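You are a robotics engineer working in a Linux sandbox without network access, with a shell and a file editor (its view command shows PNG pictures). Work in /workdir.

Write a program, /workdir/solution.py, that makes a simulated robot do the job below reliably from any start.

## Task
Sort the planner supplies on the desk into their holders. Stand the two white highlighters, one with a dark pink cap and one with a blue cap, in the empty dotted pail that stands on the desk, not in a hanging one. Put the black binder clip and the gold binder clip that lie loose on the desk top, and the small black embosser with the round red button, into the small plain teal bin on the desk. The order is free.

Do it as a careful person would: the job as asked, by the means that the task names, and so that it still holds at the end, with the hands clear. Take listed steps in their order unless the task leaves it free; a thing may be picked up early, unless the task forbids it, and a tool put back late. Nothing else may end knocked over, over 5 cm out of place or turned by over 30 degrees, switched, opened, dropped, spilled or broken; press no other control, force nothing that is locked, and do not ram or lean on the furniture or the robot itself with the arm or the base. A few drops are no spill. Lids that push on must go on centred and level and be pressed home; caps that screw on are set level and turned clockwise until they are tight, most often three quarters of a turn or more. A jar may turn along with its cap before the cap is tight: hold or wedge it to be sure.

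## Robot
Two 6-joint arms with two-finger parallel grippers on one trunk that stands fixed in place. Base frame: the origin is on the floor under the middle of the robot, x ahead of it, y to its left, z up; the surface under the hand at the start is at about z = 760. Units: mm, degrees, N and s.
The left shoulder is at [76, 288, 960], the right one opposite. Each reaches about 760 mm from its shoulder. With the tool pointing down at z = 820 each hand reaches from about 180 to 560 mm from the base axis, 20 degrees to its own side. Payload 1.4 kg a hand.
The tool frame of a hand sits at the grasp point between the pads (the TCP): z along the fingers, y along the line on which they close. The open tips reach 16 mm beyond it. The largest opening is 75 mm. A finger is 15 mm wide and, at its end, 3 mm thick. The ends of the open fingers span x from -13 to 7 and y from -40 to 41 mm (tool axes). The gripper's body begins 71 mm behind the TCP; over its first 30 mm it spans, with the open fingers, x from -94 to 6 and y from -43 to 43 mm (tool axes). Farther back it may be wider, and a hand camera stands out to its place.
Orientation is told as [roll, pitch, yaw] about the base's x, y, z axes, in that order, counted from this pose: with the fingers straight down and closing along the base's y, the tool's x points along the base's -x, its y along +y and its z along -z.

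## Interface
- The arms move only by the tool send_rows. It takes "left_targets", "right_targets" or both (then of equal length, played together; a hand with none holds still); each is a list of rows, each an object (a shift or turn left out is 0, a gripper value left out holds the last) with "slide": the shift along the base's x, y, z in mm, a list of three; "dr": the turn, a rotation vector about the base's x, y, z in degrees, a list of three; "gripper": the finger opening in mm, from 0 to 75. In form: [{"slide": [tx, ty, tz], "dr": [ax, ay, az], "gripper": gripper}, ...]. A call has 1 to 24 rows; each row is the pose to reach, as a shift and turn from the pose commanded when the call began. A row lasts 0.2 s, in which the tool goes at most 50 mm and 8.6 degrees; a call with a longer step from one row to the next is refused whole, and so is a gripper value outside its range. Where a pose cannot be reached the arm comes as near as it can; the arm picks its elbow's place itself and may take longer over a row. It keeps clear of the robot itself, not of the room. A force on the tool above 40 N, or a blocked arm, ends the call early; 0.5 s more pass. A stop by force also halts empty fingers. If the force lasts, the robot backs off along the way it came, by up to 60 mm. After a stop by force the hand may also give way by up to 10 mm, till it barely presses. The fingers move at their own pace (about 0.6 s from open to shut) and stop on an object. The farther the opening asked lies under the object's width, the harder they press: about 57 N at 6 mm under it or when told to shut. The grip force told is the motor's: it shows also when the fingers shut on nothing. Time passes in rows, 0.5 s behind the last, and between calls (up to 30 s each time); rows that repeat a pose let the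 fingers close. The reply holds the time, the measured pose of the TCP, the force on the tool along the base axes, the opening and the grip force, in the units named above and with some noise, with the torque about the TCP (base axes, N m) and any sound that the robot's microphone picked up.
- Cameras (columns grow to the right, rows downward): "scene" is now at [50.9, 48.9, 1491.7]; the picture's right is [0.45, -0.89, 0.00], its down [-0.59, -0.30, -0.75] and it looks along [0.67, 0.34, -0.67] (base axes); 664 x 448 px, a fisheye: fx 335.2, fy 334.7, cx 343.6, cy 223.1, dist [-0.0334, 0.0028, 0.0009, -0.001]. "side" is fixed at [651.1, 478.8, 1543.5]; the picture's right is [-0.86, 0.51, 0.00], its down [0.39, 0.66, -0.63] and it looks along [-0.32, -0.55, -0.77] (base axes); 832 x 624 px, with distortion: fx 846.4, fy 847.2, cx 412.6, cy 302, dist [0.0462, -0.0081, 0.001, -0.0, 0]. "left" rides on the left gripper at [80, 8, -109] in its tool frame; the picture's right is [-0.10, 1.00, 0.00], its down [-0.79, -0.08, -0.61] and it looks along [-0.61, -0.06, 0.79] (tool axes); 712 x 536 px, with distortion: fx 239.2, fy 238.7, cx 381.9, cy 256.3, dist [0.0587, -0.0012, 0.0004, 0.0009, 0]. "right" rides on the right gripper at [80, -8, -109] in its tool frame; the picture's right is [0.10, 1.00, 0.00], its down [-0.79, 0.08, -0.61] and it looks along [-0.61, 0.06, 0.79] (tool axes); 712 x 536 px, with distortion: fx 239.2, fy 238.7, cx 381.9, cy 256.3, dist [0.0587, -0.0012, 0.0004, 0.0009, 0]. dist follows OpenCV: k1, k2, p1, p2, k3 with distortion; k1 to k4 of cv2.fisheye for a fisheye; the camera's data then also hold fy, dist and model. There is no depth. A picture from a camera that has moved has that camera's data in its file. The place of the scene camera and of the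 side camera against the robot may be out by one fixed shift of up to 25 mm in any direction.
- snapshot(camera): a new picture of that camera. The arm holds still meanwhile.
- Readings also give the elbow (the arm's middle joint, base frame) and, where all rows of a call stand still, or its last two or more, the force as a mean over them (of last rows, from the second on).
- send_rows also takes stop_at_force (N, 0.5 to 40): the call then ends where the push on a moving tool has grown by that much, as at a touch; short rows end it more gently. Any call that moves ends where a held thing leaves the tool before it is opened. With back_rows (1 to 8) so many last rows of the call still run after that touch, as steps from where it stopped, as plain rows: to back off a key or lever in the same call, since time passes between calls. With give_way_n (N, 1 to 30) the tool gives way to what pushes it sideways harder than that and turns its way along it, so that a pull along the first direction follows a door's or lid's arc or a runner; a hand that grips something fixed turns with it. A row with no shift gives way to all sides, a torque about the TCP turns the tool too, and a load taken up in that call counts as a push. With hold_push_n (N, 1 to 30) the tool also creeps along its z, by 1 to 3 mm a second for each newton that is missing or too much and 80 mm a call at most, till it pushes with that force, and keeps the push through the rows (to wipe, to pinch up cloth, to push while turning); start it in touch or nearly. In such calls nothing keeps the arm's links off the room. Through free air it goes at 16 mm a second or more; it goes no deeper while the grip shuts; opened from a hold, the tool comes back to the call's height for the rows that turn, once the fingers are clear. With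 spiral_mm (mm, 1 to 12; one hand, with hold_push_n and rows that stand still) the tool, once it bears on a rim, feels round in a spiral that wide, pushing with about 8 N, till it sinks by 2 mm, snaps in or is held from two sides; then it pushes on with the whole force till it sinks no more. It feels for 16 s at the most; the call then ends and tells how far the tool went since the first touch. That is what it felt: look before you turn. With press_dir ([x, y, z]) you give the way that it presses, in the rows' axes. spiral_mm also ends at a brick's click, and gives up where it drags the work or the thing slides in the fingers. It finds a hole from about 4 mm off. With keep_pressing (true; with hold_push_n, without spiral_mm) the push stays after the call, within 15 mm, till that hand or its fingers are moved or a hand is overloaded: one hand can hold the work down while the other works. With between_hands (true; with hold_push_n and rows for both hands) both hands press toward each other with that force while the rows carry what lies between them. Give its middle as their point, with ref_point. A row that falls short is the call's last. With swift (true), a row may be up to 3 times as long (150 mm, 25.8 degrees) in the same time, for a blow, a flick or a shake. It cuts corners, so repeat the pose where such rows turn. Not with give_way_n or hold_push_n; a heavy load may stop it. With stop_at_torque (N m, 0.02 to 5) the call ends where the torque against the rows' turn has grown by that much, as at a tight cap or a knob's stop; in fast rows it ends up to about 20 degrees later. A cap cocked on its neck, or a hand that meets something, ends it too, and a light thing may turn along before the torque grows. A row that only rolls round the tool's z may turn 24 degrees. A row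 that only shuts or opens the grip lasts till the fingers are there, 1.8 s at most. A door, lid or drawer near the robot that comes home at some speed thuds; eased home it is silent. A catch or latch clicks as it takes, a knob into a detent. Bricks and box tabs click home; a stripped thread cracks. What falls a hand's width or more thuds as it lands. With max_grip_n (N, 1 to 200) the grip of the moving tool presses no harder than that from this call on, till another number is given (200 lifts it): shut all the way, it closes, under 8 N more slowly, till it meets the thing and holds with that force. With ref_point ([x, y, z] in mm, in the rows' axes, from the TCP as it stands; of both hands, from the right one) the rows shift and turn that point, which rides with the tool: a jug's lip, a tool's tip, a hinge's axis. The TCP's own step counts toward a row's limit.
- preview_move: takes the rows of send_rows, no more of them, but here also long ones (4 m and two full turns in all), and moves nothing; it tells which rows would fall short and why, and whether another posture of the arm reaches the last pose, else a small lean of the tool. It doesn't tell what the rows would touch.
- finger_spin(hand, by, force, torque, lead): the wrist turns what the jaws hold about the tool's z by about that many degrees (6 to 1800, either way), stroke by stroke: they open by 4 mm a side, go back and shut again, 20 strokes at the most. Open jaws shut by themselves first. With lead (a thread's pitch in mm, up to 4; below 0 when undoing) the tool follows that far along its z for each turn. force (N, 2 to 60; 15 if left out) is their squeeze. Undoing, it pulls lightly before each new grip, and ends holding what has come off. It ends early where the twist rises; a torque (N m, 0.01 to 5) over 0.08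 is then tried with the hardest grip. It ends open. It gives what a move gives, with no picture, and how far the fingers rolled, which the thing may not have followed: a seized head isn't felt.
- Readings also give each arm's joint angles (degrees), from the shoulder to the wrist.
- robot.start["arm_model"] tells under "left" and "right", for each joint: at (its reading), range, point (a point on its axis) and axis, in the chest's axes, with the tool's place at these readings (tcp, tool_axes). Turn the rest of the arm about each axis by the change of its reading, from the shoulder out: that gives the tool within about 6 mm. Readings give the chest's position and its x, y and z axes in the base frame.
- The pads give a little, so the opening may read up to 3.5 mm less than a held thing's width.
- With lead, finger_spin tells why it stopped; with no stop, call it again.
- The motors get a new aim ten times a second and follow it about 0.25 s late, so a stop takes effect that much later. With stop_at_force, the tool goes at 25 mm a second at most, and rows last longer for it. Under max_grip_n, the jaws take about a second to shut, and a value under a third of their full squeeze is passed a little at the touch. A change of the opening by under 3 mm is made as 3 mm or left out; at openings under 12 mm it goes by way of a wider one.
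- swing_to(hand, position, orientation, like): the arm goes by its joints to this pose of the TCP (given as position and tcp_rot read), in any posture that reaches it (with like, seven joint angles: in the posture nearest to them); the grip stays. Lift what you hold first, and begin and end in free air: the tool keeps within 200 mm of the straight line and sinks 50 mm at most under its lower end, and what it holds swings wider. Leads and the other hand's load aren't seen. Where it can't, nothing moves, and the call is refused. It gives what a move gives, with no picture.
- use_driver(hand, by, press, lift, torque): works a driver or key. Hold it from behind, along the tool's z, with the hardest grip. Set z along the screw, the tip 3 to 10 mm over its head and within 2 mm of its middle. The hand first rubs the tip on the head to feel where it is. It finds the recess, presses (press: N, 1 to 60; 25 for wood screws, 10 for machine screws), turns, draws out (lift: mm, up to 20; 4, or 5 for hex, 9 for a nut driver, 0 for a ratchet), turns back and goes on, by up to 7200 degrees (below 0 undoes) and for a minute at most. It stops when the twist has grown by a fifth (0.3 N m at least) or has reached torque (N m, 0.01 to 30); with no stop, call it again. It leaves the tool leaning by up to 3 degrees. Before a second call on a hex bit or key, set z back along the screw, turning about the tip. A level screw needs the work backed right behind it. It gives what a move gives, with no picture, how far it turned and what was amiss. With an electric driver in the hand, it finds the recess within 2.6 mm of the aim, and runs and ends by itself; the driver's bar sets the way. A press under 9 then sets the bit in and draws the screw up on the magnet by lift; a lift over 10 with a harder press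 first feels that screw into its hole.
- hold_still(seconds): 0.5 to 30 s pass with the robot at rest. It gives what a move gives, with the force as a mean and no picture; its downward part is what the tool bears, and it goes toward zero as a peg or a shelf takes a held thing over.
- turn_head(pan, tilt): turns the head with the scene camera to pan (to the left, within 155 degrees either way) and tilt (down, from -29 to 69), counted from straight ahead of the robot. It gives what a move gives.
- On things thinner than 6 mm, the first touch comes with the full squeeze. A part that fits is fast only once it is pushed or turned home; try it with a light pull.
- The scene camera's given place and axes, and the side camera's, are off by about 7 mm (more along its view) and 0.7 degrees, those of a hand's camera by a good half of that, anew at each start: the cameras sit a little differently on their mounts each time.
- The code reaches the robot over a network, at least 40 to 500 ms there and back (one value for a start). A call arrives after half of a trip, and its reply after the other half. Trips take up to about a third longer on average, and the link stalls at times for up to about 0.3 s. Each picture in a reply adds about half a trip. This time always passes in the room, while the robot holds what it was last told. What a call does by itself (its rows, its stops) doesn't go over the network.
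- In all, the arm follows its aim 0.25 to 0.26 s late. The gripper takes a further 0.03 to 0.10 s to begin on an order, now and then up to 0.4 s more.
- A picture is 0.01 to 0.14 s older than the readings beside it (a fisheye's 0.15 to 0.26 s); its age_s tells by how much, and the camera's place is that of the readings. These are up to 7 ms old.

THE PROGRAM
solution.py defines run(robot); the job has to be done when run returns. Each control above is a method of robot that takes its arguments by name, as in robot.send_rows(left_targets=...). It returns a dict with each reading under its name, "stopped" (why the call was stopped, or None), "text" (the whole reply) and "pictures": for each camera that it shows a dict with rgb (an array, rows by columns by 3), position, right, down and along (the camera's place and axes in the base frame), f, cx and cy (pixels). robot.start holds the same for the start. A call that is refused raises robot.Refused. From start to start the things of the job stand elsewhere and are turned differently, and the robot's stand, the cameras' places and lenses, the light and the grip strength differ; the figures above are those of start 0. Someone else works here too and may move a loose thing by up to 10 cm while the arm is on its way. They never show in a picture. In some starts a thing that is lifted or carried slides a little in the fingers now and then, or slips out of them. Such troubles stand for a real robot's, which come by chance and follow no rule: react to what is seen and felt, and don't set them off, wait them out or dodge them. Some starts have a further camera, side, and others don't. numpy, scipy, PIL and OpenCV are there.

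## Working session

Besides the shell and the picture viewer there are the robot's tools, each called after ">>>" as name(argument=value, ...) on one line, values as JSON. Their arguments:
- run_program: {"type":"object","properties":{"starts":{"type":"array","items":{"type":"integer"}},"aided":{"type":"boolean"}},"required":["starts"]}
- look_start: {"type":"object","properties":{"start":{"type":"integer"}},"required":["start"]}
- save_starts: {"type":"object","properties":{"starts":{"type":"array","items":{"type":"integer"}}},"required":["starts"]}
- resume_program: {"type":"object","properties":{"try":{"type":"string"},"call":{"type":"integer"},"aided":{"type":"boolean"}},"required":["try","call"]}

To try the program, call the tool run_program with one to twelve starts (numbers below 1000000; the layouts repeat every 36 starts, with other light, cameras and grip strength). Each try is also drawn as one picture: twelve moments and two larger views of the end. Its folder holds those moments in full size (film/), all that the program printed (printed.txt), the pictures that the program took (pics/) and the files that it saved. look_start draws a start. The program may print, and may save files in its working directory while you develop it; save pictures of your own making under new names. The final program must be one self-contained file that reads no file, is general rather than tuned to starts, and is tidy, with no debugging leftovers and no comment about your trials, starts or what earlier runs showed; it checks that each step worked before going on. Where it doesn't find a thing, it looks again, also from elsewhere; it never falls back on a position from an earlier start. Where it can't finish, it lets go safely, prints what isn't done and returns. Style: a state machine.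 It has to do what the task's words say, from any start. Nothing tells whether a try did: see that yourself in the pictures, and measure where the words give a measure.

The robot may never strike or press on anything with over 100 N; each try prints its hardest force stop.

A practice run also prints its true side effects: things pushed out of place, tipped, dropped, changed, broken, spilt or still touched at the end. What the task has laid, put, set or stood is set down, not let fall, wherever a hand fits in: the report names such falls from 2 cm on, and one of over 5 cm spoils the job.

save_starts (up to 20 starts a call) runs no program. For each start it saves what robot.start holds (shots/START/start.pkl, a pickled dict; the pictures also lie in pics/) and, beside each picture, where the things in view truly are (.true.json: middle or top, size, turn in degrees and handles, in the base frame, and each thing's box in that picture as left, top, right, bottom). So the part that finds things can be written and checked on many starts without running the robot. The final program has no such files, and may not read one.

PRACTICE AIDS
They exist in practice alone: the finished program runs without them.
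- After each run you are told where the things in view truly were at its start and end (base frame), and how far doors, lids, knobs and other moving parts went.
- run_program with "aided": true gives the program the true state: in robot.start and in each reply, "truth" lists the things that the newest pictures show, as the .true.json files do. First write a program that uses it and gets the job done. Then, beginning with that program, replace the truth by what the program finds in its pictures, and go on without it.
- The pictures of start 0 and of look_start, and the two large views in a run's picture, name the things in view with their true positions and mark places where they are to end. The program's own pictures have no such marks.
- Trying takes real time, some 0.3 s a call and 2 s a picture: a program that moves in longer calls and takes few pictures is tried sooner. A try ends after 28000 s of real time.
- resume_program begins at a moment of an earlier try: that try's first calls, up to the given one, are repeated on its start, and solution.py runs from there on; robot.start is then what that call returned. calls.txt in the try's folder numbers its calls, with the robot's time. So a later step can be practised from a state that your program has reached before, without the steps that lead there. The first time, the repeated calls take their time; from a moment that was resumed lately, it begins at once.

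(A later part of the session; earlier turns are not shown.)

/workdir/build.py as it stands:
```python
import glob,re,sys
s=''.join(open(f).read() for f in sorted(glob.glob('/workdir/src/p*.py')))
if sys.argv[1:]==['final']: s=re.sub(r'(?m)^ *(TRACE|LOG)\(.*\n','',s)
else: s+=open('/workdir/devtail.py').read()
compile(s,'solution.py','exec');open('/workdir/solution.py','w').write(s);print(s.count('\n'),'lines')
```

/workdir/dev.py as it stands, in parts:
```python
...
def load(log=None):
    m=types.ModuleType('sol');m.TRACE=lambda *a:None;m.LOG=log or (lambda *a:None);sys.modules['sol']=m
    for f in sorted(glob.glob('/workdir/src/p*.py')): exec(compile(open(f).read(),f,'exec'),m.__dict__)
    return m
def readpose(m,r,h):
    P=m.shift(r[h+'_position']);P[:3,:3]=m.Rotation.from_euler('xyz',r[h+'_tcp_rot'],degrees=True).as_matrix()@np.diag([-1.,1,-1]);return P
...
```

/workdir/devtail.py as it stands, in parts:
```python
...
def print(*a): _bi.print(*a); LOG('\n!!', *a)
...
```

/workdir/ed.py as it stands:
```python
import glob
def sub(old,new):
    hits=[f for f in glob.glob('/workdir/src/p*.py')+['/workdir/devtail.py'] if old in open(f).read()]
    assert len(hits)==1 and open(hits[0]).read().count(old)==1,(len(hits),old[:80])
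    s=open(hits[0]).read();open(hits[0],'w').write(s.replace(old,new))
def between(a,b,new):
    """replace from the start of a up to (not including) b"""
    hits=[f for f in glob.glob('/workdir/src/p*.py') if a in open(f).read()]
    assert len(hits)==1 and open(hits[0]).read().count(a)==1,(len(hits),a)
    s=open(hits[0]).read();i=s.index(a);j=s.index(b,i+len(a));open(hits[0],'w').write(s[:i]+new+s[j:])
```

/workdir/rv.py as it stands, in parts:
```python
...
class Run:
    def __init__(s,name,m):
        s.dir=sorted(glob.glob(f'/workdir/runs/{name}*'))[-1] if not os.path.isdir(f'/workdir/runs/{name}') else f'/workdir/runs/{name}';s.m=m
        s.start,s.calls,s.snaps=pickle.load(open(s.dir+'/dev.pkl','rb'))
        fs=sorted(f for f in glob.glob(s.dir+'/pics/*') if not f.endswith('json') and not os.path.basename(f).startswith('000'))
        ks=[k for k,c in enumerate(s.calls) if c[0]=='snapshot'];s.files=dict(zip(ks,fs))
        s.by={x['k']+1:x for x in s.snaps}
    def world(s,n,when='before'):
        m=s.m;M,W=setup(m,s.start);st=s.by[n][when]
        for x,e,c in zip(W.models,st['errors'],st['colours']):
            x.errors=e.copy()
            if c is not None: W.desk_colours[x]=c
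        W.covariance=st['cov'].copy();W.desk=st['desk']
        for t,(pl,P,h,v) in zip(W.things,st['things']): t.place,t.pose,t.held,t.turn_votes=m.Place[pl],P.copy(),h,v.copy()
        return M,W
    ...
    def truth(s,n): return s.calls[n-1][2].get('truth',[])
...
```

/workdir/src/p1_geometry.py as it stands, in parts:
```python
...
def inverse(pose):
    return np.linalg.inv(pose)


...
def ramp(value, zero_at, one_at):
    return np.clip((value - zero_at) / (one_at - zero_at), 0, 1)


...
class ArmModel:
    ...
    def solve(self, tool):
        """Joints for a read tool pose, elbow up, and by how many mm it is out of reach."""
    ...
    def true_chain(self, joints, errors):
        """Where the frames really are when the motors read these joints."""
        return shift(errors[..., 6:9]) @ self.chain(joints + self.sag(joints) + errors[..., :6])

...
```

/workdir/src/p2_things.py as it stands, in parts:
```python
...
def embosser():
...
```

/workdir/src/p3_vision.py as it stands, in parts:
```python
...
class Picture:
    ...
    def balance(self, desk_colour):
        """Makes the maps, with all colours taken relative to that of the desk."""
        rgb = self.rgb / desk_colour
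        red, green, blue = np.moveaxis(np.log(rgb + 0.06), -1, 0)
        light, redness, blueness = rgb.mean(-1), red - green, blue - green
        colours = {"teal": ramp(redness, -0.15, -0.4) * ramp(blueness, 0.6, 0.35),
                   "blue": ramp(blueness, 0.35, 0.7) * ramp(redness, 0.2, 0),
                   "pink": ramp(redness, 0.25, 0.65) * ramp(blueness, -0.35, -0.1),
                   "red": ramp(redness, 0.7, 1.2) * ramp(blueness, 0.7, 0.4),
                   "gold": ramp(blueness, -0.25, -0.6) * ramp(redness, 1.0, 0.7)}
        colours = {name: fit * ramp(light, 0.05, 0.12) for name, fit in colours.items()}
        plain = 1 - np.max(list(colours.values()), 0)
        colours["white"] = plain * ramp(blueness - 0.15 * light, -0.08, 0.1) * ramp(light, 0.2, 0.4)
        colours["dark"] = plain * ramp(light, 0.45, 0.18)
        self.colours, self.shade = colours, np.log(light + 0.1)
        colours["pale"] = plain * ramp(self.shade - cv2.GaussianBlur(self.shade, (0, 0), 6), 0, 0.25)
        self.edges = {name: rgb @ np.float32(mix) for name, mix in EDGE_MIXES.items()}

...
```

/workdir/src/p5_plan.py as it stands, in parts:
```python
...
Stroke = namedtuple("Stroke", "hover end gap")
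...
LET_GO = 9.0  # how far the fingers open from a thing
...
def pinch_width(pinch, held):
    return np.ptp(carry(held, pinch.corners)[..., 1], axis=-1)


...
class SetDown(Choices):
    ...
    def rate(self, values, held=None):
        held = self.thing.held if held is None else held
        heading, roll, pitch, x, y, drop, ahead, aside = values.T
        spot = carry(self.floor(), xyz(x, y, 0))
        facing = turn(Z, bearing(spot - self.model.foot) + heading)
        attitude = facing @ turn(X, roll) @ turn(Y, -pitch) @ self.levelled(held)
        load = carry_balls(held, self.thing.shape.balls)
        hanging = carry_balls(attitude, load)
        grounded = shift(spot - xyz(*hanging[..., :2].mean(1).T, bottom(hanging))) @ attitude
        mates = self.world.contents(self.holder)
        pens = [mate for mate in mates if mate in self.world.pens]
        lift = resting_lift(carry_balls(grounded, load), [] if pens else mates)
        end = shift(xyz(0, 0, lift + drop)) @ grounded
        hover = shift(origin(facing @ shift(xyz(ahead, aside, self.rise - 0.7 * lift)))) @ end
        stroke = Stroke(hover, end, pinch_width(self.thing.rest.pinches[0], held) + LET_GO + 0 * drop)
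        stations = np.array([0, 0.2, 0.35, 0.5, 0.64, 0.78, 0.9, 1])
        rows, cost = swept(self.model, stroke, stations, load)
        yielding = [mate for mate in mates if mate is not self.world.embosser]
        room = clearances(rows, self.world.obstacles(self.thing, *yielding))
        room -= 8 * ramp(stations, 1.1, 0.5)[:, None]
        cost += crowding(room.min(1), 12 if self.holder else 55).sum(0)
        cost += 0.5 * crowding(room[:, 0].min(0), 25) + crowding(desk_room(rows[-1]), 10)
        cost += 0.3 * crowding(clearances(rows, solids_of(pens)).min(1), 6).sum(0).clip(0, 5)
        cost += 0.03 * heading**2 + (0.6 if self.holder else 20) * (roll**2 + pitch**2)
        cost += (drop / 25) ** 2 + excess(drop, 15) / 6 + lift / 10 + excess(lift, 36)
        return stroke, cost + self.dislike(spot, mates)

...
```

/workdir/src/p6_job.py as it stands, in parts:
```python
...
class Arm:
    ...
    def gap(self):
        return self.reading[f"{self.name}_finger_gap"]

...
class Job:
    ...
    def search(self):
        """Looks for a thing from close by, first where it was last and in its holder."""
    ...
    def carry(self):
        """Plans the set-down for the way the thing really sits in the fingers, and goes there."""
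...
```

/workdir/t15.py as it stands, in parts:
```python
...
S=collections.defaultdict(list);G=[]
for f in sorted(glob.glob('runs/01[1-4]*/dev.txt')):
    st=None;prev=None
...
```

```bash
cd /workdir && python3 - <<'E'
from ed import *
sub('''        colours["pale"] = plain * ramp(self.shade - cv2.GaussianBlur(self.shade, (0, 0), 6), 0, 0.25)
''','''        surroundings = cv2.GaussianBlur(self.shade, (0, 0), 6)
        colours["pale"] = plain * ramp(self.shade - surroundings, 0, 0.25)
''')
sub('''        stroke = Stroke(hover, end, pinch_width(self.thing.rest.pinches[0], held) + LET_GO + 0 * drop)
''','''        gap = pinch_width(self.thing.rest.pinches[0], held) + LET_GO
        stroke = Stroke(hover, end, np.broadcast_to(gap, drop.shape))
''')
E
python3 build.py
```

```text
1722 lines
```

>>> run_program(starts=[108,109,112,119,120,122,124,127,128,131,138,139], aided=true)

```text
start 108: the program ran to its end; ended at 335 s after 178 calls; force stops 0; side effects: none; picture: runs/018_start108/film.png
truly, at the start (base frame, mm): highlighter middle [407.0, -20.0, 766.0], turned 93.0 degrees; highlighter middle [344.0, -89.0, 766.0], turned 93.0 degrees; flower embosser middle [561.0, -33.0, 770.0], turned 179.0 degrees; mini bin middle [449.0, 159.0, 790.0], turned -150.0 degrees; binder clip middle [340.0, 132.0, 768.0], turned 93.0 degrees; binder clip middle [298.0, 62.0, 768.0], turned -137.0 degrees; dotted pail middle [577.0, -151.0, 845.0], turned -82.0 degrees; embosser button middle [558.0, -33.0, 801.0], slid to -0.0 (shut 0.0, open 7.0); washi tape roll middle [450.0, 330.0, 767.0], turned -90.0 degrees; artificial succulent middle [595.0, 147.0, 827.0], turned -90.0 degrees; page flag box middle [725.0, -65.0, 1102.0], turned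 -95.0 degrees; page flag box lid middle [725.0, -65.0, 1109.0], turned -95.0 degrees; felt pen middle [489.0, -494.0, 821.0], turned -93.0 degrees; journal card box lid middle [732.0, -239.0, 972.0], turned -89.0 degrees; clip tray middle [726.0, -27.0, 951.0], turned -90.0 degrees; journal card box middle [732.0, -239.0, 963.0], turned -89.0 degrees
truly, at the end (base frame, mm): highlighter middle [568.0, -148.0, 829.0], turned -1.0 degrees; third dotted pail top [577.0, -151.0, 764.0], turned -82.0 degrees; highlighter middle [555.0, -154.0, 829.0], turned -1.0 degrees; flower embosser middle [463.0, 168.0, 784.0], turned -156.0 degrees; mini bin middle [452.0, 163.0, 790.0], turned -150.0 degrees; binder clip middle [441.0, 134.0, 772.0], turned 119.0 degrees; binder clip middle [425.0, 163.0, 772.0], turned -132.0 degrees; paint brush middle [385.0, 610.0, 764.0], turned -87.0 degrees; foil press power button middle [472.0, -677.0, 818.0], slid to -0.0 (shut 0.0, open 2.0); foil press reverse button middle [472.0, -727.0, 818.0], slid to -0.0 (shut 0.0, open 2.0); rubber stamp middle [440.0, 810.0, 792.0], turned -90.0 degrees
truly, parts that move: embosser button slides from 0 (shut) to 7 (open) mm: -0 at the start, -0 to -0 on the way, -0 at the end; foil press power button slides from 0 (shut) to 2 (open) mm: -0 at the start, -0 to -0 on the way, -0 at the end; foil press reverse button slides from 0 (shut) to 2 (open) mm: -0 at the start, -0 to -0 on the way, -0 at the end; hutch drawer slides from 0 (shut) to 164 (open) mm: 0 at the start, 0 to 0 on the way, 0 at the end; foil press heat dial turns from 0 (shut) to 100 (open) degrees: 0 at the start, 0 to 0 on the way, 0 at the end; second striped planner cover turns from 0 (shut) to 175 (open) degrees: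 0 at the start, 0 to 0 on the way, 0 at the end
Done: the gold clip is in the bin.
Done: the black clip is in the bin.
Done: the embosser is in the bin.
Done: the blue highlighter is in the pail.
Done: the pink highlighter is in the pail.
real 554 cpu 47 calls 178 pics 64

start 109: the program ran to its end; ended at 388 s after 189 calls; force stops 0; side effects: none; picture: runs/018_start109/film.png
truly, at the start (base frame, mm): highlighter middle [430.0, -18.0, 766.0], turned -83.0 degrees; third dotted pail top [533.0, -92.0, 764.0], turned 112.0 degrees; highlighter middle [372.0, -165.0, 766.0], turned 136.0 degrees; flower embosser middle [655.0, 82.0, 770.0], turned -102.0 degrees; mini bin middle [400.0, 281.0, 790.0], turned 35.0 degrees; binder clip middle [563.0, 66.0, 768.0], turned 109.0 degrees; binder clip middle [503.0, 70.0, 768.0], turned -107.0 degrees; dotted pail middle [533.0, -92.0, 845.0], turned 112.0 degrees; washi tape roll middle [500.0, 380.0, 767.0], turned -90.0 degrees; artificial succulent middle [645.0, 197.0, 827.0], turned -90.0 degrees; embosser button middle [654.0, 79.0, 801.0], slid to -0.0 (shut 0.0, open 7.0); felt pen middle [539.0, -444.0, 821.0], turned -93.0 degrees
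truly, at the end (base frame, mm): highlighter middle [557.0, -101.0, 829.0], turned -55.0 degrees; third dotted pail top [533.0, -92.0, 764.0], turned 112.0 degrees; highlighter middle [515.0, -109.0, 829.0], turned -126.0 degrees; flower embosser middle [405.0, 284.0, 791.0], turned -134.0 degrees; mini bin middle [400.0, 281.0, 790.0], turned 35.0 degrees; binder clip middle [365.0, 278.0, 788.0], turned 35.0 degrees; binder clip middle [380.0, 279.0, 772.0], turned -117.0 degrees; paint brush middle [435.0, 660.0, 764.0], turned -87.0 degrees
truly, parts that move: embosser button slides from 0 (shut) to 7 (open) mm: -0 at the start, -0 to -0 on the way, -0 at the end; hutch drawer slides from 0 (shut) to 164 (open) mm: 0 at the start, 0 to 0 on the way, 0 at the end; foil press reverse button slides from 0 (shut) to 2 (open) mm: -0 at the start, -0 to -0 on the way, -0 at the end; foil press heat dial turns from 0 (shut) to 100 (open) degrees: 0 at the start, 0 to 0 on the way, 0 at the end; leather album cover turns from 0 (shut) to 175 (open) degrees: 0 at the start, 0 to 0 on the way, 0 at the end
Done: the gold clip is in the bin.
Done: the black clip is in the bin.
Done: the embosser is in the bin.
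Done: the blue highlighter is in the pail.
Done: the pink highlighter is in the pail.
real 631 cpu 48 calls 189 pics 67

start 112: the program ran to its end; ended at 382 s after 201 calls; force stops 1, the hardest at 40 N; side effects: none; picture: runs/018_start112/film.png
truly, at the start (base frame, mm): highlighter middle [405.0, -1.0, 766.0], turned -146.0 degrees; third dotted pail top [550.0, -134.0, 764.0], turned 19.0 degrees; highlighter middle [385.0, -199.0, 766.0], turned -14.0 degrees; flower embosser middle [611.0, -31.0, 770.0], turned 83.0 degrees; mini bin middle [344.0, 206.0, 790.0], turned 4.0 degrees; binder clip middle [515.0, 35.0, 768.0], turned 90.0 degrees; binder clip middle [518.0, 120.0, 768.0], turned 57.0 degrees; dotted pail middle [550.0, -134.0, 845.0], turned 19.0 degrees; washi tape roll middle [500.0, 330.0, 767.0], turned -90.0 degrees; artificial succulent middle [645.0, 147.0, 827.0], turned -90.0 degrees; embosser button middle [612.0, -28.0, 801.0], slid to -0.0 (shut 0.0, open 7.0)
truly, at the end (base frame, mm): highlighter middle [536.0, -122.0, 831.0], turned -80.0 degrees; third dotted pail top [545.0, -129.0, 764.0], turned 22.0 degrees; highlighter middle [516.0, -123.0, 830.0], turned 47.0 degrees; flower embosser middle [328.0, 207.0, 782.0], turned 6.0 degrees; mini bin middle [341.0, 206.0, 790.0], turned 4.0 degrees; binder clip middle [368.0, 225.0, 772.0], turned -176.0 degrees; binder clip middle [369.0, 191.0, 772.0], turned -174.0 degrees; paint brush middle [435.0, 610.0, 764.0], turned -87.0 degrees; foil press power button middle [522.0, -677.0, 818.0], slid to -0.0 (shut 0.0, open 2.0); foil press reverse button middle [522.0, -727.0, 818.0], slid to -0.0 (shut 0.0, open 2.0)
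truly, parts that move: embosser button slides from 0 (shut) to 7 (open) mm: -0 at the start, -0 to -0 on the way, -0 at the end; foil press power button slides from 0 (shut) to 2 (open) mm: -0 at the start, -0 to -0 on the way, -0 at the end; foil press reverse button slides from 0 (shut) to 2 (open) mm: -0 at the start, -0 to -0 on the way, -0 at the end; hutch drawer slides from 0 (shut) to 164 (open) mm: 0 at the start, 0 to 0 on the way, 0 at the end
lower: stopped in row 1 (left hand): the force on the tool passed its limit at 40 N (the readings are from after the stop); the commanded pose is now the measured one
Done: the gold clip is in the bin.
Done: the black clip is in the bin.
Done: the embosser is in the bin.
Done: the blue highlighter is in the pail.
Done: the pink highlighter is in the pail.
real 621 cpu 46 calls 201 pics 66

start 119: the program ran to its end; ended at 383 s after 178 calls; force stops 0; side effects: none; picture: runs/018_start119/film.png
truly, at the start (base frame, mm): highlighter middle [437.0, -176.0, 766.0], turned 1.0 degrees; highlighter middle [381.0, -90.0, 766.0], turned 49.0 degrees; flower embosser middle [649.0, 15.0, 770.0], turned 61.0 degrees; mini bin middle [404.0, 234.0, 790.0], turned 102.0 degrees; binder clip middle [555.0, 77.0, 768.0], turned 18.0 degrees; binder clip middle [389.0, 7.0, 768.0], turned 69.0 degrees; dotted pail middle [531.0, -36.0, 845.0], turned -168.0 degrees; washi tape roll middle [500.0, 330.0, 767.0], turned -90.0 degrees; artificial succulent middle [645.0, 147.0, 827.0], turned -90.0 degrees; embosser button middle [651.0, 18.0, 801.0], slid to -0.0 (shut 0.0, open 7.0)
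truly, at the end (base frame, mm): highlighter middle [518.0, -26.0, 827.0], turned -65.0 degrees; third dotted pail top [532.0, -38.0, 764.0], turned -168.0 degrees; highlighter middle [534.0, -71.0, 831.0], turned 42.0 degrees; flower embosser middle [401.0, 250.0, 774.0], turned 10.0 degrees; mini bin middle [404.0, 234.0, 790.0], turned 102.0 degrees; binder clip middle [423.0, 217.0, 779.0], turned 103.0 degrees; binder clip middle [395.0, 210.0, 772.0], turned -161.0 degrees; paint brush middle [435.0, 610.0, 764.0], turned -87.0 degrees
truly, parts that move: embosser button slides from 0 (shut) to 7 (open) mm: -0 at the start, -0 to -0 on the way, -0 at the end; foil press power button slides from 0 (shut) to 2 (open) mm: -0 at the start, -0 to -0 on the way, -0 at the end; foil press heat dial turns from 0 (shut) to 100 (open) degrees: 0 at the start, 0 to 0 on the way, 0 at the end; second striped planner cover turns from 0 (shut) to 175 (open) degrees: 0 at the start, 0 to 0 on the way, 0 at the end; hutch drawer slides from 0 (shut) to 164 (open) mm: 0 at the start, 0 to 0 on the way, 0 at the end
Done: the gold clip is in the bin.
Done: the black clip is in the bin.
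Done: the embosser is in the bin.
Done: the blue highlighter is in the pail.
Done: the pink highlighter is in the pail.
real 577 cpu 46 calls 178 pics 63

start 120: the program ran to its end; ended at 353 s after 186 calls; force stops 0; side effects: none; picture: runs/018_start120/film.png
truly, at the start (base frame, mm): highlighter middle [276.0, -280.0, 766.0], turned -127.0 degrees; highlighter middle [305.0, -192.0, 766.0], turned -142.0 degrees; flower embosser middle [477.0, -333.0, 770.0], turned -156.0 degrees; mini bin middle [475.0, -96.0, 790.0], turned -5.0 degrees; binder clip middle [328.0, -304.0, 768.0], turned -128.0 degrees; binder clip middle [308.0, -118.0, 768.0], turned 154.0 degrees; dotted pail middle [375.0, -419.0, 845.0], turned -119.0 degrees; embosser button middle [474.0, -334.0, 801.0], slid to -0.0 (shut 0.0, open 7.0); clip tray middle [530.0, -497.0, 951.0], turned -135.0 degrees; note block middle [576.0, -417.0, 949.0], turned -135.0 degrees; page flag box middle [502.0, -523.0, 1102.0], turned -140.0 degrees; note holder middle [575.0, -416.0, 944.0], turned -135.0 degrees; highlighter middle [455.0, -584.0, 941.0], turned -45.0 degrees; artificial succulent middle [560.0, -281.0, 827.0], turned -135.0 degrees; label pad middle [520.0, -541.0, 1089.0], turned -133.0 degrees; journal card box lid middle [384.0, -651.0, 972.0], turned -134.0 degrees
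truly, at the end (base frame, mm): highlighter middle [367.0, -402.0, 827.0], turned -30.0 degrees; third dotted pail top [375.0, -419.0, 764.0], turned -119.0 degrees; highlighter middle [352.0, -424.0, 829.0], turned 42.0 degrees; flower embosser middle [492.0, -97.0, 774.0], turned -94.0 degrees; mini bin middle [475.0, -98.0, 790.0], turned -4.0 degrees; binder clip middle [451.0, -108.0, 772.0], turned -8.0 degrees; binder clip middle [453.0, -77.0, 772.0], turned 82.0 degrees; felt pen middle [32.0, -660.0, 821.0], turned -138.0 degrees; foil press middle [49.0, -684.0, 792.0], turned -135.0 degrees; leather album cover middle [308.0, -749.0, 905.0], turned to 0.0 degrees (shut 0.0, open 175.0); leather album middle [317.0, -737.0, 905.0], turned -135.0 degrees; striped planner middle [289.0, -775.0, 874.0], turned -135.0 degrees; journal card box lid middle [384.0, -651.0, 972.0], turned -134.0 degrees; striped planner middle [244.0, -815.0, 873.0], turned -135.0 degrees; first striped planner cover middle [272.0, -796.0, 874.0], turned to 0.0 degrees (shut 0.0, open 175.0); journal card box middle [384.0, -651.0, 963.0], turned -134.0 degrees
truly, parts that move: embosser button slides from 0 (shut) to 7 (open) mm: -0 at the start, -0 to -0 on the way, -0 at the end; leather album cover turns from 0 (shut) to 175 (open) degrees: 0 at the start, 0 to 0 on the way, 0 at the end; first striped planner cover turns from 0 (shut) to 175 (open) degrees: 0 at the start, 0 to 0 on the way, 0 at the end; hutch drawer slides from 0 (shut) to 164 (open) mm: 0 at the start, 0 to 0 on the way, 0 at the end
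Done: the gold clip is in the bin.
Done: the black clip is in the bin.
Done: the embosser is in the bin.
Done: the blue highlighter is in the pail.
Done: the pink highlighter is in the pail.
real 571 cpu 55 calls 186 pics 64

start 122: the program ran to its end; ended at 372 s after 208 calls; force stops 0; side effects: none; picture: runs/018_start122/film.png
truly, at the start (base frame, mm): highlighter middle [367.0, 22.0, 766.0], turned -120.0 degrees; highlighter middle [345.0, -179.0, 766.0], turned 68.0 degrees; flower embosser middle [623.0, 76.0, 770.0], turned -90.0 degrees; mini bin middle [335.0, 221.0, 790.0], turned 145.0 degrees; binder clip middle [455.0, 176.0, 768.0], turned -177.0 degrees; binder clip middle [488.0, 61.0, 768.0], turned -11.0 degrees; dotted pail middle [515.0, -53.0, 845.0], turned 156.0 degrees; washi tape roll middle [450.0, 330.0, 767.0], turned -90.0 degrees; artificial succulent middle [595.0, 147.0, 827.0], turned -90.0 degrees; embosser button middle [623.0, 73.0, 801.0], slid to -0.0 (shut 0.0, open 7.0); memo pad middle [710.0, 145.0, 1014.0], turned -88.0 degrees; note block middle [702.0, 62.0, 949.0], turned -90.0 degrees; note holder middle [701.0, 62.0, 944.0], turned -90.0 degrees; chipboard divider middle [515.0, 446.0, 761.0], turned -92.0 degrees
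truly, at the end (base frame, mm): highlighter middle [512.0, -76.0, 829.0], turned -146.0 degrees; highlighter middle [507.0, -59.0, 824.0], turned 45.0 degrees; flower embosser middle [349.0, 210.0, 774.0], turned -125.0 degrees; mini bin middle [335.0, 221.0, 790.0], turned 145.0 degrees; binder clip middle [307.0, 223.0, 780.0], turned -54.0 degrees; binder clip middle [328.0, 247.0, 772.0], turned -38.0 degrees; paint brush middle [385.0, 610.0, 764.0], turned -87.0 degrees; foil press power button middle [472.0, -677.0, 818.0], slid to -0.0 (shut 0.0, open 2.0); foil press reverse button middle [472.0, -727.0, 818.0], slid to -0.0 (shut 0.0, open 2.0); rubber stamp middle [440.0, 810.0, 792.0], turned -90.0 degrees; felt pen middle [489.0, -494.0, 821.0], turned -93.0 degrees
truly, parts that move: embosser button slides from 0 (shut) to 7 (open) mm: -0 at the start, -0 to -0 on the way, -0 at the end; foil press power button slides from 0 (shut) to 2 (open) mm: -0 at the start, -0 to -0 on the way, -0 at the end; foil press reverse button slides from 0 (shut) to 2 (open) mm: -0 at the start, -0 to -0 on the way, -0 at the end; foil press heat dial turns from 0 (shut) to 100 (open) degrees: 0 at the start, 0 to 0 on the way, 0 at the end; second striped planner cover turns from 0 (shut) to 175 (open) degrees: 0 at the start, 0 to 0 on the way, 0 at the end; hutch drawer slides from 0 (shut) to 164 (open) mm: 0 at the start, 0 to 0 on the way, 0 at the end
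Done: the gold clip is in the bin.
Done: the black clip is in the bin.
Done: the embosser is in the bin.
Done: the blue highlighter is in the pail.
Done: the pink highlighter is in the pail.
real 658 cpu 67 calls 208 pics 70

start 124: the program ran to its end; ended at 323 s after 182 calls; force stops 0; side effects: none; picture: runs/018_start124/film.png
truly, at the start (base frame, mm): highlighter middle [481.0, 58.0, 766.0], turned -103.0 degrees; third dotted pail top [553.0, -124.0, 764.0], turned 123.0 degrees; highlighter middle [397.0, -150.0, 766.0], turned -72.0 degrees; flower embosser middle [623.0, 19.0, 770.0], turned -95.0 degrees; mini bin middle [473.0, 223.0, 790.0], turned 60.0 degrees; binder clip middle [389.0, -15.0, 768.0], turned -8.0 degrees; binder clip middle [371.0, 86.0, 768.0], turned 103.0 degrees; dotted pail middle [553.0, -124.0, 845.0], turned 123.0 degrees; paint brush middle [435.0, 610.0, 764.0], turned -87.0 degrees; washi tape roll middle [500.0, 330.0, 767.0], turned -90.0 degrees; chipboard divider middle [565.0, 446.0, 761.0], turned -92.0 degrees; chipboard divider middle [565.0, 556.0, 761.0], turned -90.0 degrees; embosser button middle [622.0, 16.0, 801.0], slid to -0.0 (shut 0.0, open 7.0); chipboard divider middle [565.0, 666.0, 761.0], turned -88.0 degrees
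truly, at the end (base frame, mm): highlighter middle [532.0, -145.0, 831.0], turned -152.0 degrees; highlighter middle [532.0, -126.0, 828.0], turned 38.0 degrees; flower embosser middle [458.0, 212.0, 782.0], turned -30.0 degrees; mini bin middle [472.0, 223.0, 790.0], turned 60.0 degrees; binder clip middle [496.0, 230.0, 772.0], turned 58.0 degrees; binder clip middle [466.0, 253.0, 772.0], turned -30.0 degrees; paint brush middle [435.0, 610.0, 764.0], turned -87.0 degrees
truly, parts that move: embosser button slides from 0 (shut) to 7 (open) mm: -0 at the start, -0 to -0 on the way, -0 at the end; hutch drawer slides from 0 (shut) to 164 (open) mm: 0 at the start, 0 to 0 on the way, 0 at the end; leather album cover turns from 0 (shut) to 175 (open) degrees: 0 at the start, 0 to 0 on the way, 0 at the end; first striped planner cover turns from 0 (shut) to 175 (open) degrees: 0 at the start, 0 to 0 on the way, 0 at the end; foil press power button slides from 0 (shut) to 2 (open) mm: -0 at the start, -0 to -0 on the way, -0 at the end; foil press reverse button slides from 0 (shut) to 2 (open) mm: -0 at the start, -0 to -0 on the way, -0 at the end; foil press heat dial turns from 0 (shut) to 100 (open) degrees: 0 at the start, 0 to 0 on the way, 0 at the end
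Done: the gold clip is in the bin.
Done: the black clip is in the bin.
Done: the embosser is in the bin.
Done: the blue highlighter is in the pail.
Done: the pink highlighter is in the pail.
real 561 cpu 44 calls 182 pics 63

start 127: the program ran to its end; ended at 491 s after 241 calls; force stops 0; side effects: none; picture: runs/018_start127/film.png
truly, at the start (base frame, mm): highlighter middle [431.0, -74.0, 766.0], turned 84.0 degrees; third dotted pail top [532.0, -48.0, 764.0], turned -64.0 degrees; highlighter middle [330.0, -169.0, 766.0], turned -71.0 degrees; flower embosser middle [616.0, 62.0, 770.0], turned 13.0 degrees; mini bin middle [340.0, 220.0, 790.0], turned -73.0 degrees; binder clip middle [536.0, 64.0, 768.0], turned 29.0 degrees; binder clip middle [400.0, 102.0, 768.0], turned -66.0 degrees; felt pen middle [489.0, -494.0, 821.0], turned -93.0 degrees; foil press middle [518.0, -499.0, 792.0], turned -90.0 degrees; washi tape roll middle [450.0, 330.0, 767.0], turned -90.0 degrees; artificial succulent middle [595.0, 147.0, 827.0], turned -90.0 degrees; foil press power button middle [472.0, -677.0, 818.0], slid to -0.0 (shut 0.0, open 2.0); dotted pail middle [532.0, -48.0, 845.0], turned -64.0 degrees; foil press reverse button middle [472.0, -727.0, 818.0], slid to -0.0 (shut 0.0, open 2.0); embosser button middle [620.0, 63.0, 801.0], slid to -0.0 (shut 0.0, open 7.0); memo pad middle [710.0, 145.0, 1014.0], turned -88.0 degrees
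truly, at the end (base frame, mm): highlighter middle [511.0, -67.0, 825.0], turned -141.0 degrees; third dotted pail top [518.0, -52.0, 764.0], turned -56.0 degrees; highlighter middle [491.0, -59.0, 830.0], turned 17.0 degrees; flower embosser middle [344.0, 210.0, 783.0], turned 32.0 degrees; mini bin middle [337.0, 223.0, 790.0], turned -72.0 degrees; binder clip middle [348.0, 253.0, 772.0], turned 18.0 degrees; binder clip middle [318.0, 238.0, 773.0], turned -113.0 degrees; paint brush middle [385.0, 610.0, 764.0], turned -87.0 degrees; foil press power button middle [472.0, -677.0, 818.0], slid to -0.0 (shut 0.0, open 2.0); foil press reverse button middle [472.0, -727.0, 818.0], slid to -0.0 (shut 0.0, open 2.0); felt pen middle [489.0, -494.0, 821.0], turned -93.0 degrees
truly, parts that move: foil press power button slides from 0 (shut) to 2 (open) mm: -0 at the start, -0 to -0 on the way, -0 at the end; foil press reverse button slides from 0 (shut) to 2 (open) mm: -0 at the start, -0 to -0 on the way, -0 at the end; embosser button slides from 0 (shut) to 7 (open) mm: -0 at the start, -0 to -0 on the way, -0 at the end; foil press heat dial turns from 0 (shut) to 100 (open) degrees: 0 at the start, 0 to 0 on the way, 0 at the end; second striped planner cover turns from 0 (shut) to 175 (open) degrees: 0 at the start, 0 to 0 on the way, 0 at the end; first striped planner cover turns from 0 (shut) to 175 (open) degrees: 0 at the start, 0 to 0 on the way, 0 at the end; hutch drawer slides from 0 (shut) to 164 (open) mm: 0 at the start, 0 to 0 on the way, 0 at the end; stapler arm turns from 0 (shut) to 9 (open) degrees: -0 at the start, -0 to -0 on the way, -0 at the end
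lift: stopped in row 7 (left hand): the held thing left the tool; the commanded pose is now the measured one
recover: the embosser has slipped out of the fingers
lift: stopped in row 7 (right hand): the held thing left the tool; the commanded pose is now the measured one
recover: the embosser has slipped out of the fingers
Done: the gold clip is in the bin.
Done: the black clip is in the bin.
Done: the embosser is in the bin.
Done: the blue highlighter is in the pail.
Done: the pink highlighter is in the pail.
real 831 cpu 121 calls 241 pics 77

start 128: the program ran to its end; ended at 458 s after 226 calls; force stops 0; side effects: none; picture: runs/018_start128/film.png
truly, at the start (base frame, mm): highlighter middle [530.0, -197.0, 766.0], turned -26.0 degrees; third dotted pail top [541.0, -63.0, 764.0], turned 2.0 degrees; highlighter middle [301.0, -76.0, 766.0], turned 95.0 degrees; flower embosser middle [623.0, 26.0, 770.0], turned -90.0 degrees; mini bin middle [356.0, 146.0, 790.0], turned -128.0 degrees; binder clip middle [386.0, -2.0, 768.0], turned -129.0 degrees; binder clip middle [453.0, 66.0, 768.0], turned 152.0 degrees; felt pen middle [489.0, -544.0, 821.0], turned -93.0 degrees; foil press middle [518.0, -549.0, 792.0], turned -90.0 degrees; washi tape roll middle [450.0, 280.0, 767.0], turned -90.0 degrees; foil press power button middle [472.0, -727.0, 818.0], slid to -0.0 (shut 0.0, open 2.0); dotted pail middle [541.0, -63.0, 845.0], turned 2.0 degrees; artificial succulent middle [595.0, 97.0, 827.0], turned -90.0 degrees; foil press reverse button middle [472.0, -777.0, 818.0], slid to -0.0 (shut 0.0, open 2.0); embosser button middle [623.0, 23.0, 801.0], slid to -0.0 (shut 0.0, open 7.0)
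truly, at the end (base frame, mm): highlighter middle [508.0, -68.0, 829.0], turned -102.0 degrees; third dotted pail top [519.0, -89.0, 764.0], turned 3.0 degrees; highlighter middle [523.0, -62.0, 830.0], turned 78.0 degrees; flower embosser middle [350.0, 129.0, 782.0], turned -43.0 degrees; mini bin middle [355.0, 144.0, 790.0], turned -129.0 degrees; binder clip middle [380.0, 148.0, 772.0], turned 51.0 degrees; binder clip middle [357.0, 172.0, 772.0], turned 54.0 degrees; paint brush middle [385.0, 560.0, 764.0], turned -87.0 degrees; foil press power button middle [472.0, -727.0, 818.0], slid to -0.0 (shut 0.0, open 2.0); felt pen middle [489.0, -544.0, 821.0], turned -93.0 degrees; foil press reverse button middle [472.0, -777.0, 818.0], slid to -0.0 (shut 0.0, open 2.0); rubber stamp middle [440.0, 760.0, 792.0], turned -90.0 degrees
truly, parts that move: foil press power button slides from 0 (shut) to 2 (open) mm: -0 at the start, -0 to -0 on the way, -0 at the end; foil press reverse button slides from 0 (shut) to 2 (open) mm: -0 at the start, -0 to -0 on the way, -0 at the end; embosser button slides from 0 (shut) to 7 (open) mm: -0 at the start, -0 to 0.4 on the way, -0 at the end; leather album cover turns from 0 (shut) to 175 (open) degrees: 0 at the start, 0 to 0 on the way, 0 at the end; foil press heat dial turns from 0 (shut) to 100 (open) degrees: 0 at the start, 0 to 0 on the way, 0 at the end; first striped planner cover turns from 0 (shut) to 175 (open) degrees: 0 at the start, 0 to 0 on the way, 0 at the end; hutch drawer slides from 0 (shut) to 164 (open) mm: 0 at the start, 0 to 0 on the way, 0 at the end
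lift: stopped in row 5 (right hand): the held thing left the tool; the commanded pose is now the measured one
recover: the embosser has slipped out of the fingers
Done: the gold clip is in the bin.
Done: the black clip is in the bin.
Done: the embosser is in the bin.
Done: the blue highlighter is in the pail.
Done: the pink highlighter is in the pail.
real 782 cpu 108 calls 226 pics 69

start 131: the program ran to its end; ended at 387 s after 179 calls; force stops 0; side effects: none; picture: runs/018_start131/film.png
truly, at the start (base frame, mm): highlighter middle [372.0, -39.0, 766.0], turned 89.0 degrees; highlighter middle [410.0, -203.0, 766.0], turned -3.0 degrees; flower embosser middle [649.0, 60.0, 770.0], turned -7.0 degrees; mini bin middle [418.0, 201.0, 790.0], turned -65.0 degrees; binder clip middle [576.0, -46.0, 768.0], turned -96.0 degrees; binder clip middle [469.0, 56.0, 768.0], turned -143.0 degrees; dotted pail middle [475.0, -95.0, 845.0], turned -35.0 degrees; washi tape roll middle [500.0, 330.0, 767.0], turned -90.0 degrees; artificial succulent middle [645.0, 147.0, 827.0], turned -90.0 degrees; embosser button middle [652.0, 59.0, 801.0], slid to -0.0 (shut 0.0, open 7.0)
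truly, at the end (base frame, mm): highlighter middle [496.0, -81.0, 830.0], turned -180.0 degrees; third dotted pail top [475.0, -95.0, 764.0], turned -35.0 degrees; highlighter middle [446.0, -100.0, 830.0], turned -30.0 degrees; flower embosser middle [427.0, 188.0, 774.0], turned 33.0 degrees; mini bin middle [418.0, 201.0, 790.0], turned -64.0 degrees; binder clip middle [428.0, 235.0, 779.0], turned -72.0 degrees; binder clip middle [400.0, 221.0, 772.0], turned -66.0 degrees; paint brush middle [435.0, 610.0, 764.0], turned -87.0 degrees; foil press power button middle [522.0, -677.0, 818.0], slid to -0.0 (shut 0.0, open 2.0)
truly, parts that move: embosser button slides from 0 (shut) to 7 (open) mm: -0 at the start, -0 to -0 on the way, -0 at the end; foil press power button slides from 0 (shut) to 2 (open) mm: -0 at the start, -0 to -0 on the way, -0 at the end; leather album cover turns from 0 (shut) to 175 (open) degrees: 0 at the start, 0 to 0 on the way, 0 at the end; first striped planner cover turns from 0 (shut) to 175 (open) degrees: 0 at the start, 0 to 0 on the way, 0 at the end; hutch drawer slides from 0 (shut) to 164 (open) mm: 0 at the start, 0 to 0 on the way, 0 at the end
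Done: the gold clip is in the bin.
Done: the black clip is in the bin.
Done: the embosser is in the bin.
Done: the blue highlighter is in the pail.
Done: the pink highlighter is in the pail.
real 594 cpu 57 calls 179 pics 61

start 138: the program ran to its end; ended at 410 s after 186 calls; force stops 0; side effects: none; picture: runs/018_start138/film.png
truly, at the start (base frame, mm): highlighter middle [483.0, -45.0, 766.0], turned 133.0 degrees; highlighter middle [354.0, -16.0, 766.0], turned -81.0 degrees; flower embosser middle [554.0, 152.0, 770.0], turned 63.0 degrees; mini bin middle [377.0, 237.0, 790.0], turned 137.0 degrees; binder clip middle [462.0, 83.0, 768.0], turned 115.0 degrees; binder clip middle [520.0, 74.0, 768.0], turned 101.0 degrees; felt pen middle [539.0, -494.0, 821.0], turned -93.0 degrees; embosser button middle [556.0, 155.0, 801.0], slid to -0.0 (shut 0.0, open 7.0); washi tape roll middle [500.0, 330.0, 767.0], turned -90.0 degrees; foil press middle [568.0, -499.0, 792.0], turned -90.0 degrees; foil press power button middle [522.0, -677.0, 818.0], slid to -0.0 (shut 0.0, open 2.0); artificial succulent middle [645.0, 147.0, 827.0], turned -90.0 degrees; foil press reverse button middle [522.0, -727.0, 818.0], slid to -0.0 (shut 0.0, open 2.0); dotted pail middle [623.0, -65.0, 845.0], turned 179.0 degrees
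truly, at the end (base frame, mm): highlighter middle [612.0, -80.0, 827.0], turned -173.0 degrees; highlighter middle [613.0, -68.0, 825.0], turned 7.0 degrees; flower embosser middle [391.0, 228.0, 774.0], turned -132.0 degrees; mini bin middle [377.0, 237.0, 790.0], turned 137.0 degrees; binder clip middle [372.0, 265.0, 772.0], turned 143.0 degrees; binder clip middle [348.0, 242.0, 772.0], turned 51.0 degrees; paint brush middle [435.0, 610.0, 764.0], turned -87.0 degrees
truly, parts that move: embosser button slides from 0 (shut) to 7 (open) mm: -0 at the start, -0 to -0 on the way, -0 at the end; foil press power button slides from 0 (shut) to 2 (open) mm: -0 at the start, -0 to -0 on the way, -0 at the end; foil press reverse button slides from 0 (shut) to 2 (open) mm: -0 at the start, -0 to -0 on the way, -0 at the end; foil press heat dial turns from 0 (shut) to 100 (open) degrees: 0 at the start, 0 to 0 on the way, 0 at the end; second striped planner cover turns from 0 (shut) to 175 (open) degrees: 0 at the start, 0 to 0 on the way, 0 at the end; hutch drawer slides from 0 (shut) to 164 (open) mm: 0 at the start, 0 to 0 on the way, 0 at the end; leather album cover turns from 0 (shut) to 175 (open) degrees: 0 at the start, 0 to 0 on the way, 0 at the end; first striped planner cover turns from 0 (shut) to 175 (open) degrees: 0 at the start, 0 to 0 on the way, 0 at the end
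Done: the gold clip is in the bin.
Done: the black clip is in the bin.
Done: the embosser is in the bin.
Done: the blue highlighter is in the pail.
Done: the pink highlighter is in the pail.
real 604 cpu 46 calls 186 pics 64

start 139: the program ran to its end; ended at 341 s after 194 calls; force stops 0; side effects: none; picture: runs/018_start139/film.png
truly, at the start (base frame, mm): highlighter middle [345.0, -362.0, 766.0], turned 55.0 degrees; highlighter middle [261.0, -323.0, 766.0], turned 39.0 degrees; flower embosser middle [482.0, -298.0, 770.0], turned -99.0 degrees; mini bin middle [465.0, -74.0, 790.0], turned 63.0 degrees; binder clip middle [398.0, -281.0, 768.0], turned 54.0 degrees; binder clip middle [275.0, -244.0, 768.0], turned 112.0 degrees; dotted pail middle [419.0, -448.0, 845.0], turned -89.0 degrees; embosser button middle [481.0, -301.0, 801.0], slid to -0.0 (shut 0.0, open 7.0); highlighter middle [491.0, -619.0, 941.0], turned -45.0 degrees; page flag box middle [537.0, -559.0, 1102.0], turned -140.0 degrees; page flag box lid middle [537.0, -559.0, 1109.0], turned -140.0 degrees; journal card box lid middle [419.0, -687.0, 972.0], turned -134.0 degrees; clip tray middle [565.0, -532.0, 951.0], turned -135.0 degrees; journal card box middle [419.0, -687.0, 963.0], turned -134.0 degrees; clear stamp box lid middle [421.0, -692.0, 948.0], turned -135.0 degrees; clear stamp box middle [421.0, -692.0, 942.0], turned -135.0 degrees
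truly, at the end (base frame, mm): highlighter middle [392.0, -444.0, 830.0], turned -172.0 degrees; third dotted pail top [419.0, -448.0, 764.0], turned -89.0 degrees; highlighter middle [394.0, -459.0, 830.0], turned -175.0 degrees; flower embosser middle [465.0, -77.0, 791.0], turned 59.0 degrees; mini bin middle [464.0, -75.0, 790.0], turned 63.0 degrees; binder clip middle [492.0, -56.0, 788.0], turned -120.0 degrees; binder clip middle [484.0, -59.0, 772.0], turned -121.0 degrees; felt pen middle [67.0, -695.0, 821.0], turned -138.0 degrees; foil press middle [84.0, -719.0, 792.0], turned -135.0 degrees; leather album cover middle [344.0, -784.0, 905.0], turned to 0.0 degrees (shut 0.0, open 175.0); leather album middle [352.0, -772.0, 905.0], turned -135.0 degrees; striped planner middle [279.0, -850.0, 873.0], turned -135.0 degrees; journal card box lid middle [419.0, -687.0, 972.0], turned -134.0 degrees; striped planner middle [324.0, -811.0, 874.0], turned -135.0 degrees; first striped planner cover middle [307.0, -831.0, 874.0], turned to 0.0 degrees (shut 0.0, open 175.0); journal card box middle [419.0, -687.0, 963.0], turned -134.0 degrees
truly, parts that move: embosser button slides from 0 (shut) to 7 (open) mm: -0 at the start, -0 to 2.9 on the way, -0 at the end; leather album cover turns from 0 (shut) to 175 (open) degrees: 0 at the start, 0 to 0 on the way, 0 at the end; first striped planner cover turns from 0 (shut) to 175 (open) degrees: 0 at the start, 0 to 0 on the way, 0 at the end
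lift: stopped in row 7 (right hand): the held thing left the tool; the commanded pose is now the measured one
recover: the embosser has slipped out of the fingers
Done: the gold clip is in the bin.
Done: the black clip is in the bin.
Done: the embosser is in the bin.
Done: the blue highlighter is in the pail.
Done: the pink highlighter is in the pail.
real 574 cpu 57 calls 194 pics 68
```

```bash
cd /workdir && cat > t17.py <<'E'
"""every embosser grip: where the fingers were on the button, and whether it slipped"""
from rv import *
import re
m=load()
for d in sorted(glob.glob('/workdir/runs/'+sys.argv[1])):
    R=Run(os.path.basename(d),m);txt=open(d+'/dev.txt').read()
    for g in re.finditer(r'== GRIP embosser (\w+)\s+(\d+) ',txt):
        h,k=g[1],int(g[2]);n=max(x for x in R.by if x<k);M,W=R.world(n,'after');mod=M[h]
        T=mod.true_chain(mod.solve(readpose(m,R.calls[k-1][2],h))[0],mod.errors)[-1];L=m.inverse(W.embosser.pose)@T
        c=m.carry(m.inverse(L),np.array([[4,0,43.5]]))[0];rest=txt[g.end():].split('== CHOOSE')[0]
        slip='SLIP' if 'left the tool' in rest.split('== RELEASE')[0] and 'drop emb' not in rest else ''
        tr=[u for u in R.truth(n) if u['name']=='flower embosser']
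        gaps=[R.calls[j][2].get(h+'_finger_gap') for j in(k-1,k)]
        held=re.search(r'held:embos (\S+ \[.*?\])',rest)
        print(d[14:].replace('_start',' '),k,h[0],f'skew {np.degrees(np.arcsin(abs(L[0,1]))):.0f} roll {np.degrees(np.arcsin(L[2,1]*np.sign(L[0,1]))):.0f} tilt {np.degrees(np.arccos(-T[2,2])):.0f}',c.round(),gaps,slip,re.sub(' +',' ',held[1]) if held and not slip else '')
E
OMP_NUM_THREADS=1 python3 t17.py '01[128]*' | sort -k6 -n
```

```text
011 38 103 l skew 1 roll 2 tilt 2 [-1.  0.  4.] [34.6, 34.6]  0.48>0.62 [-0.7 0.5 -1.4 -0.3 -2.2 -0.7]
018 108 94 l skew 1 roll 1 tilt 41 [0. 1. 2.] [34.5, 34.5]  0.95>0.97 [-0.5 -0.2 0.6 0. -0.3 -0.2]
018 122 191 r skew 1 roll 2 tilt 25 [-3. -1.  5.] [34.6, 34.6]  0.61>0.75 [-4.6 -0.2 5.1 0.4 -3.8 0.2]
018 139 96 r skew 1 roll -0 tilt 6 [-1. -1.  6.] [34.3, 7.1] SLIP 
012 97 92 l skew 2 roll -1 tilt 47 [-7. -1.  1.] [34.7, 34.7]  0.61>0.84 [-0.6 -0.4 1.3 0.6 -2.5 -0. ]
018 138 95 l skew 2 roll -11 tilt 11 [1. 1. 3.] [34.3, 34.3]  0.44>0.57 [ 0.9 -0.2 -0.6 0.1 -1.3 -0.2]
011 43 132 r skew 3 roll -2 tilt 23 [-2. -1.  3.] [34.6, 34.6]  0.97>1.13 [-2.9 0.2 5.2 0.5 1.9 1. ]
012 91 157 r skew 3 roll 3 tilt 59 [-0. -2.  5.] [34.4, 34.4]  0.52>0.67 [-1.5 0.4 1.5 -0. -1. -0.1]
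018 127 222 r skew 4 roll 1 tilt 54 [-2.  1.  6.] [34.4, 34.2]  0.74>0.77 [-0.7 0. 1.4 0.1 -1.4 0. ]
018 139 112 r skew 4 roll 1 tilt 11 [ 1. -0.  6.] [34.3, 34.3]  0.71>0.82 [ 0.9 0.1 0.8 -0.1 0.4 -0.1]
018 127 162 l skew 5 roll 12 tilt 60 [0. 1. 8.] [33.6, 0.0] SLIP 
012 99 99 r skew 6 roll -1 tilt 30 [2. 1. 9.] [34.4, 34.4]  0.97>1.12 [-4.6 1.2 5.4 -0.4 -2.4 0.4]
018 131 126 r skew 6 roll -17 tilt 51 [-3.  1.  5.] [34.0, 34.0]  0.51>0.56 [1.9 0.1 1.2 0. 0.5 0.1]
011 46 102 l skew 9 roll 3 tilt 52 [ 3. -1.  4.] [34.3, 34.3]  0.74>0.96 [-1.9 -0.6 3.2 0.5 -2.9 -0.3]
012 103 103 r skew 10 roll -1 tilt 32 [1. 0. 7.] [34.5, 34.5]  0.81>1.05 [-0.2 -1.2 2.8 0.9 -0.5 -0.5]
018 127 194 r skew 10 roll -2 tilt 57 [1. 1. 3.] [34.4, 10.1] SLIP 
011 49 93 l skew 11 roll 4 tilt 43 [-0. -2.  7.] [34.2, 34.2]  0.81>0.94 [-2.5 -0.8 3.2 0.7 -2.9 0. ]
018 128 121 r skew 11 roll 28 tilt 43 [ 4. 10. 13.] [26.0, 0.0] SLIP 
011 51 91 r skew 12 roll 3 tilt 56 [0. 0. 4.] [34.6, 34.6]  0.61>0.65 [-0.7 0.8 1.3 -0.6 -0.3 -0. ]
012 92 117 r skew 12 roll 26 tilt 43 [1. 2. 7.] [32.4, 32.4]  0.73>0.75 [-1.8 0.4 3.5 0.5 1.6 0.7]
012 100 91 l skew 27 roll 1 tilt 41 [5. 2. 3.] [36.3, 36.3]  1.02>1.14 [-1.4 0.3 1.9 -0.3 -1.3 0.3]
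018 128 209 r skew 33 roll 21 tilt 39 [-1. -1.  4.] [32.9, 32.5]  0.57>0.60 [ 0.9 0.2 0.3 -0.1 0.2 0. ]
012 91 184 l skew 37 roll -1 tilt 10 [-1.  1.  1.] [39.0, 39.0]  0.62>0.84 [-2.8 -0.1 1.8 -0.3 -3.1 0.6]
011 45 92 r skew 46 roll 1 tilt 56 [-1.  3.  6.] [40.6, 40.6]  0.78>0.83 [ 0.1 0.1 0.9 -0.1 -0.8 0.1]
012 94 95 l skew 47 roll 1 tilt 58 [-2. -0.  6.] [39.9, 39.9]  0.39>0.47 [-0.7 1.6 0.3 -0.8 0.8 1.1]
012 101 93 l skew 53 roll 2 tilt 50 [0. 2. 3.] [40.6, 40.5]  0.36>0.44 [ 3.9 0.8 -1.6 -0.4 2. 0.9]
011 44 91 l skew 58 roll -3 tilt 42 [0. 3. 4.] [43.2, 43.2]  0.84>1.12 [-3.3 -0.1 5. 0.1 -3.7 0.2]
018 122 165 l skew 62 roll -28 tilt 55 [2. 1. 8.] [48.1, 48.1]  0.68>0.75 [-1.2 -0. 2.4 0.2 -0.4 0.4]
012 90 115 r skew 67 roll 0 tilt 58 [ 2. -0.  4.] [43.5, 43.5]  0.71>0.79 [ 0.3 -0.4 0.1 0.3 -0.6 -0.3]
018 119 94 l skew 68 roll -7 tilt 47 [-1. -1.  5.] [45.8, 45.8]  0.81>0.87 [-1.6 -0.1 2.1 -0. -1.8 -0.2]
012 90 94 l skew 69 roll 5 tilt 54 [5. 0. 5.] [40.2, 0.0] SLIP 
011 50 153 r skew 71 roll -14 tilt 62 [1. 0. 5.] [47.2, 47.2]  0.44>0.78 [ 0.5 -0.3 5.3 0.1 2.8 0.6]
018 120 93 r skew 72 roll -18 tilt 61 [-1. -1.  5.] [48.3, 48.3]  0.62>0.89 [ 3.6 0. -1.1 0.3 3. 0.5]
018 109 100 l skew 73 roll -17 tilt 51 [-2.  1.  6.] [48.5, 48.5]  0.76>0.96 [-1.8 -0.2 1.5 0.2 -1.6 -0.1]
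018 112 94 l skew 74 roll -16 tilt 36 [0. 1. 5.] [48.3, 48.3]  0.98>1.08 [-1.9 0.3 4.4 -0.1 -3. 0.5]
012 93 101 r skew 75 roll 9 tilt 60 [-3.  1.  8.] [0.0, 57.1]  
018 124 93 r skew 75 roll -14 tilt 46 [-0. -0.  6.] [47.9, 47.9]  1.03>1.07 [-1.3 0.6 2.9 -0.3 -2.2 0.1]
011 53 95 l skew 76 roll 14 tilt 42 [-1. -1.  3.] [40.7, 40.7]  1.01>1.11 [-2.7 0.2 3.5 0.1 -2.7 -0.2]
012 98 93 l skew 76 roll 0 tilt 45 [-2. -1.  3.] [44.8, 44.8]  0.93>1.05 [-2. -0.1 1.6 0.3 -1.9 0.3]
011 42 93 r skew 77 roll -7 tilt 49 [-2.  1.  5.] [46.9, 46.9]  0.84>0.96 [-2.3 -0.1 2.3 -0. -2.5 -0.1]
012 93 116 l skew 77 roll 13 tilt 58 [ 3. -1.  7.] [38.9, 29.0]  0.44>0.49 [ 2.5 -1.1 0.9 0.4 -0.6 -0.1]
011 39 98 r skew 84 roll 6 tilt 45 [-3.  1.  5.] [43.9, 43.9]  0.87>0.94 [-0.2 0.1 -0.9 -0. -0.1 0. ]
011 43 102 r skew 85 roll 2 tilt 23 [ 1. -1.  4.] [44.4, 25.2] SLIP 
012 96 91 l skew 88 roll 1 tilt 26 [-0.  0.  7.] [45.5, 45.5]  0.98>1.03 [-2.2 0.1 2.1 0. -2.1 0.2]
011 5 94 l skew 89 roll 1 tilt 43 [ 3. -0.  5.] [45.4, 45.4]  1.02>1.16 [-4.9 0.5 6.6 -0. -3.7 0.7]
```

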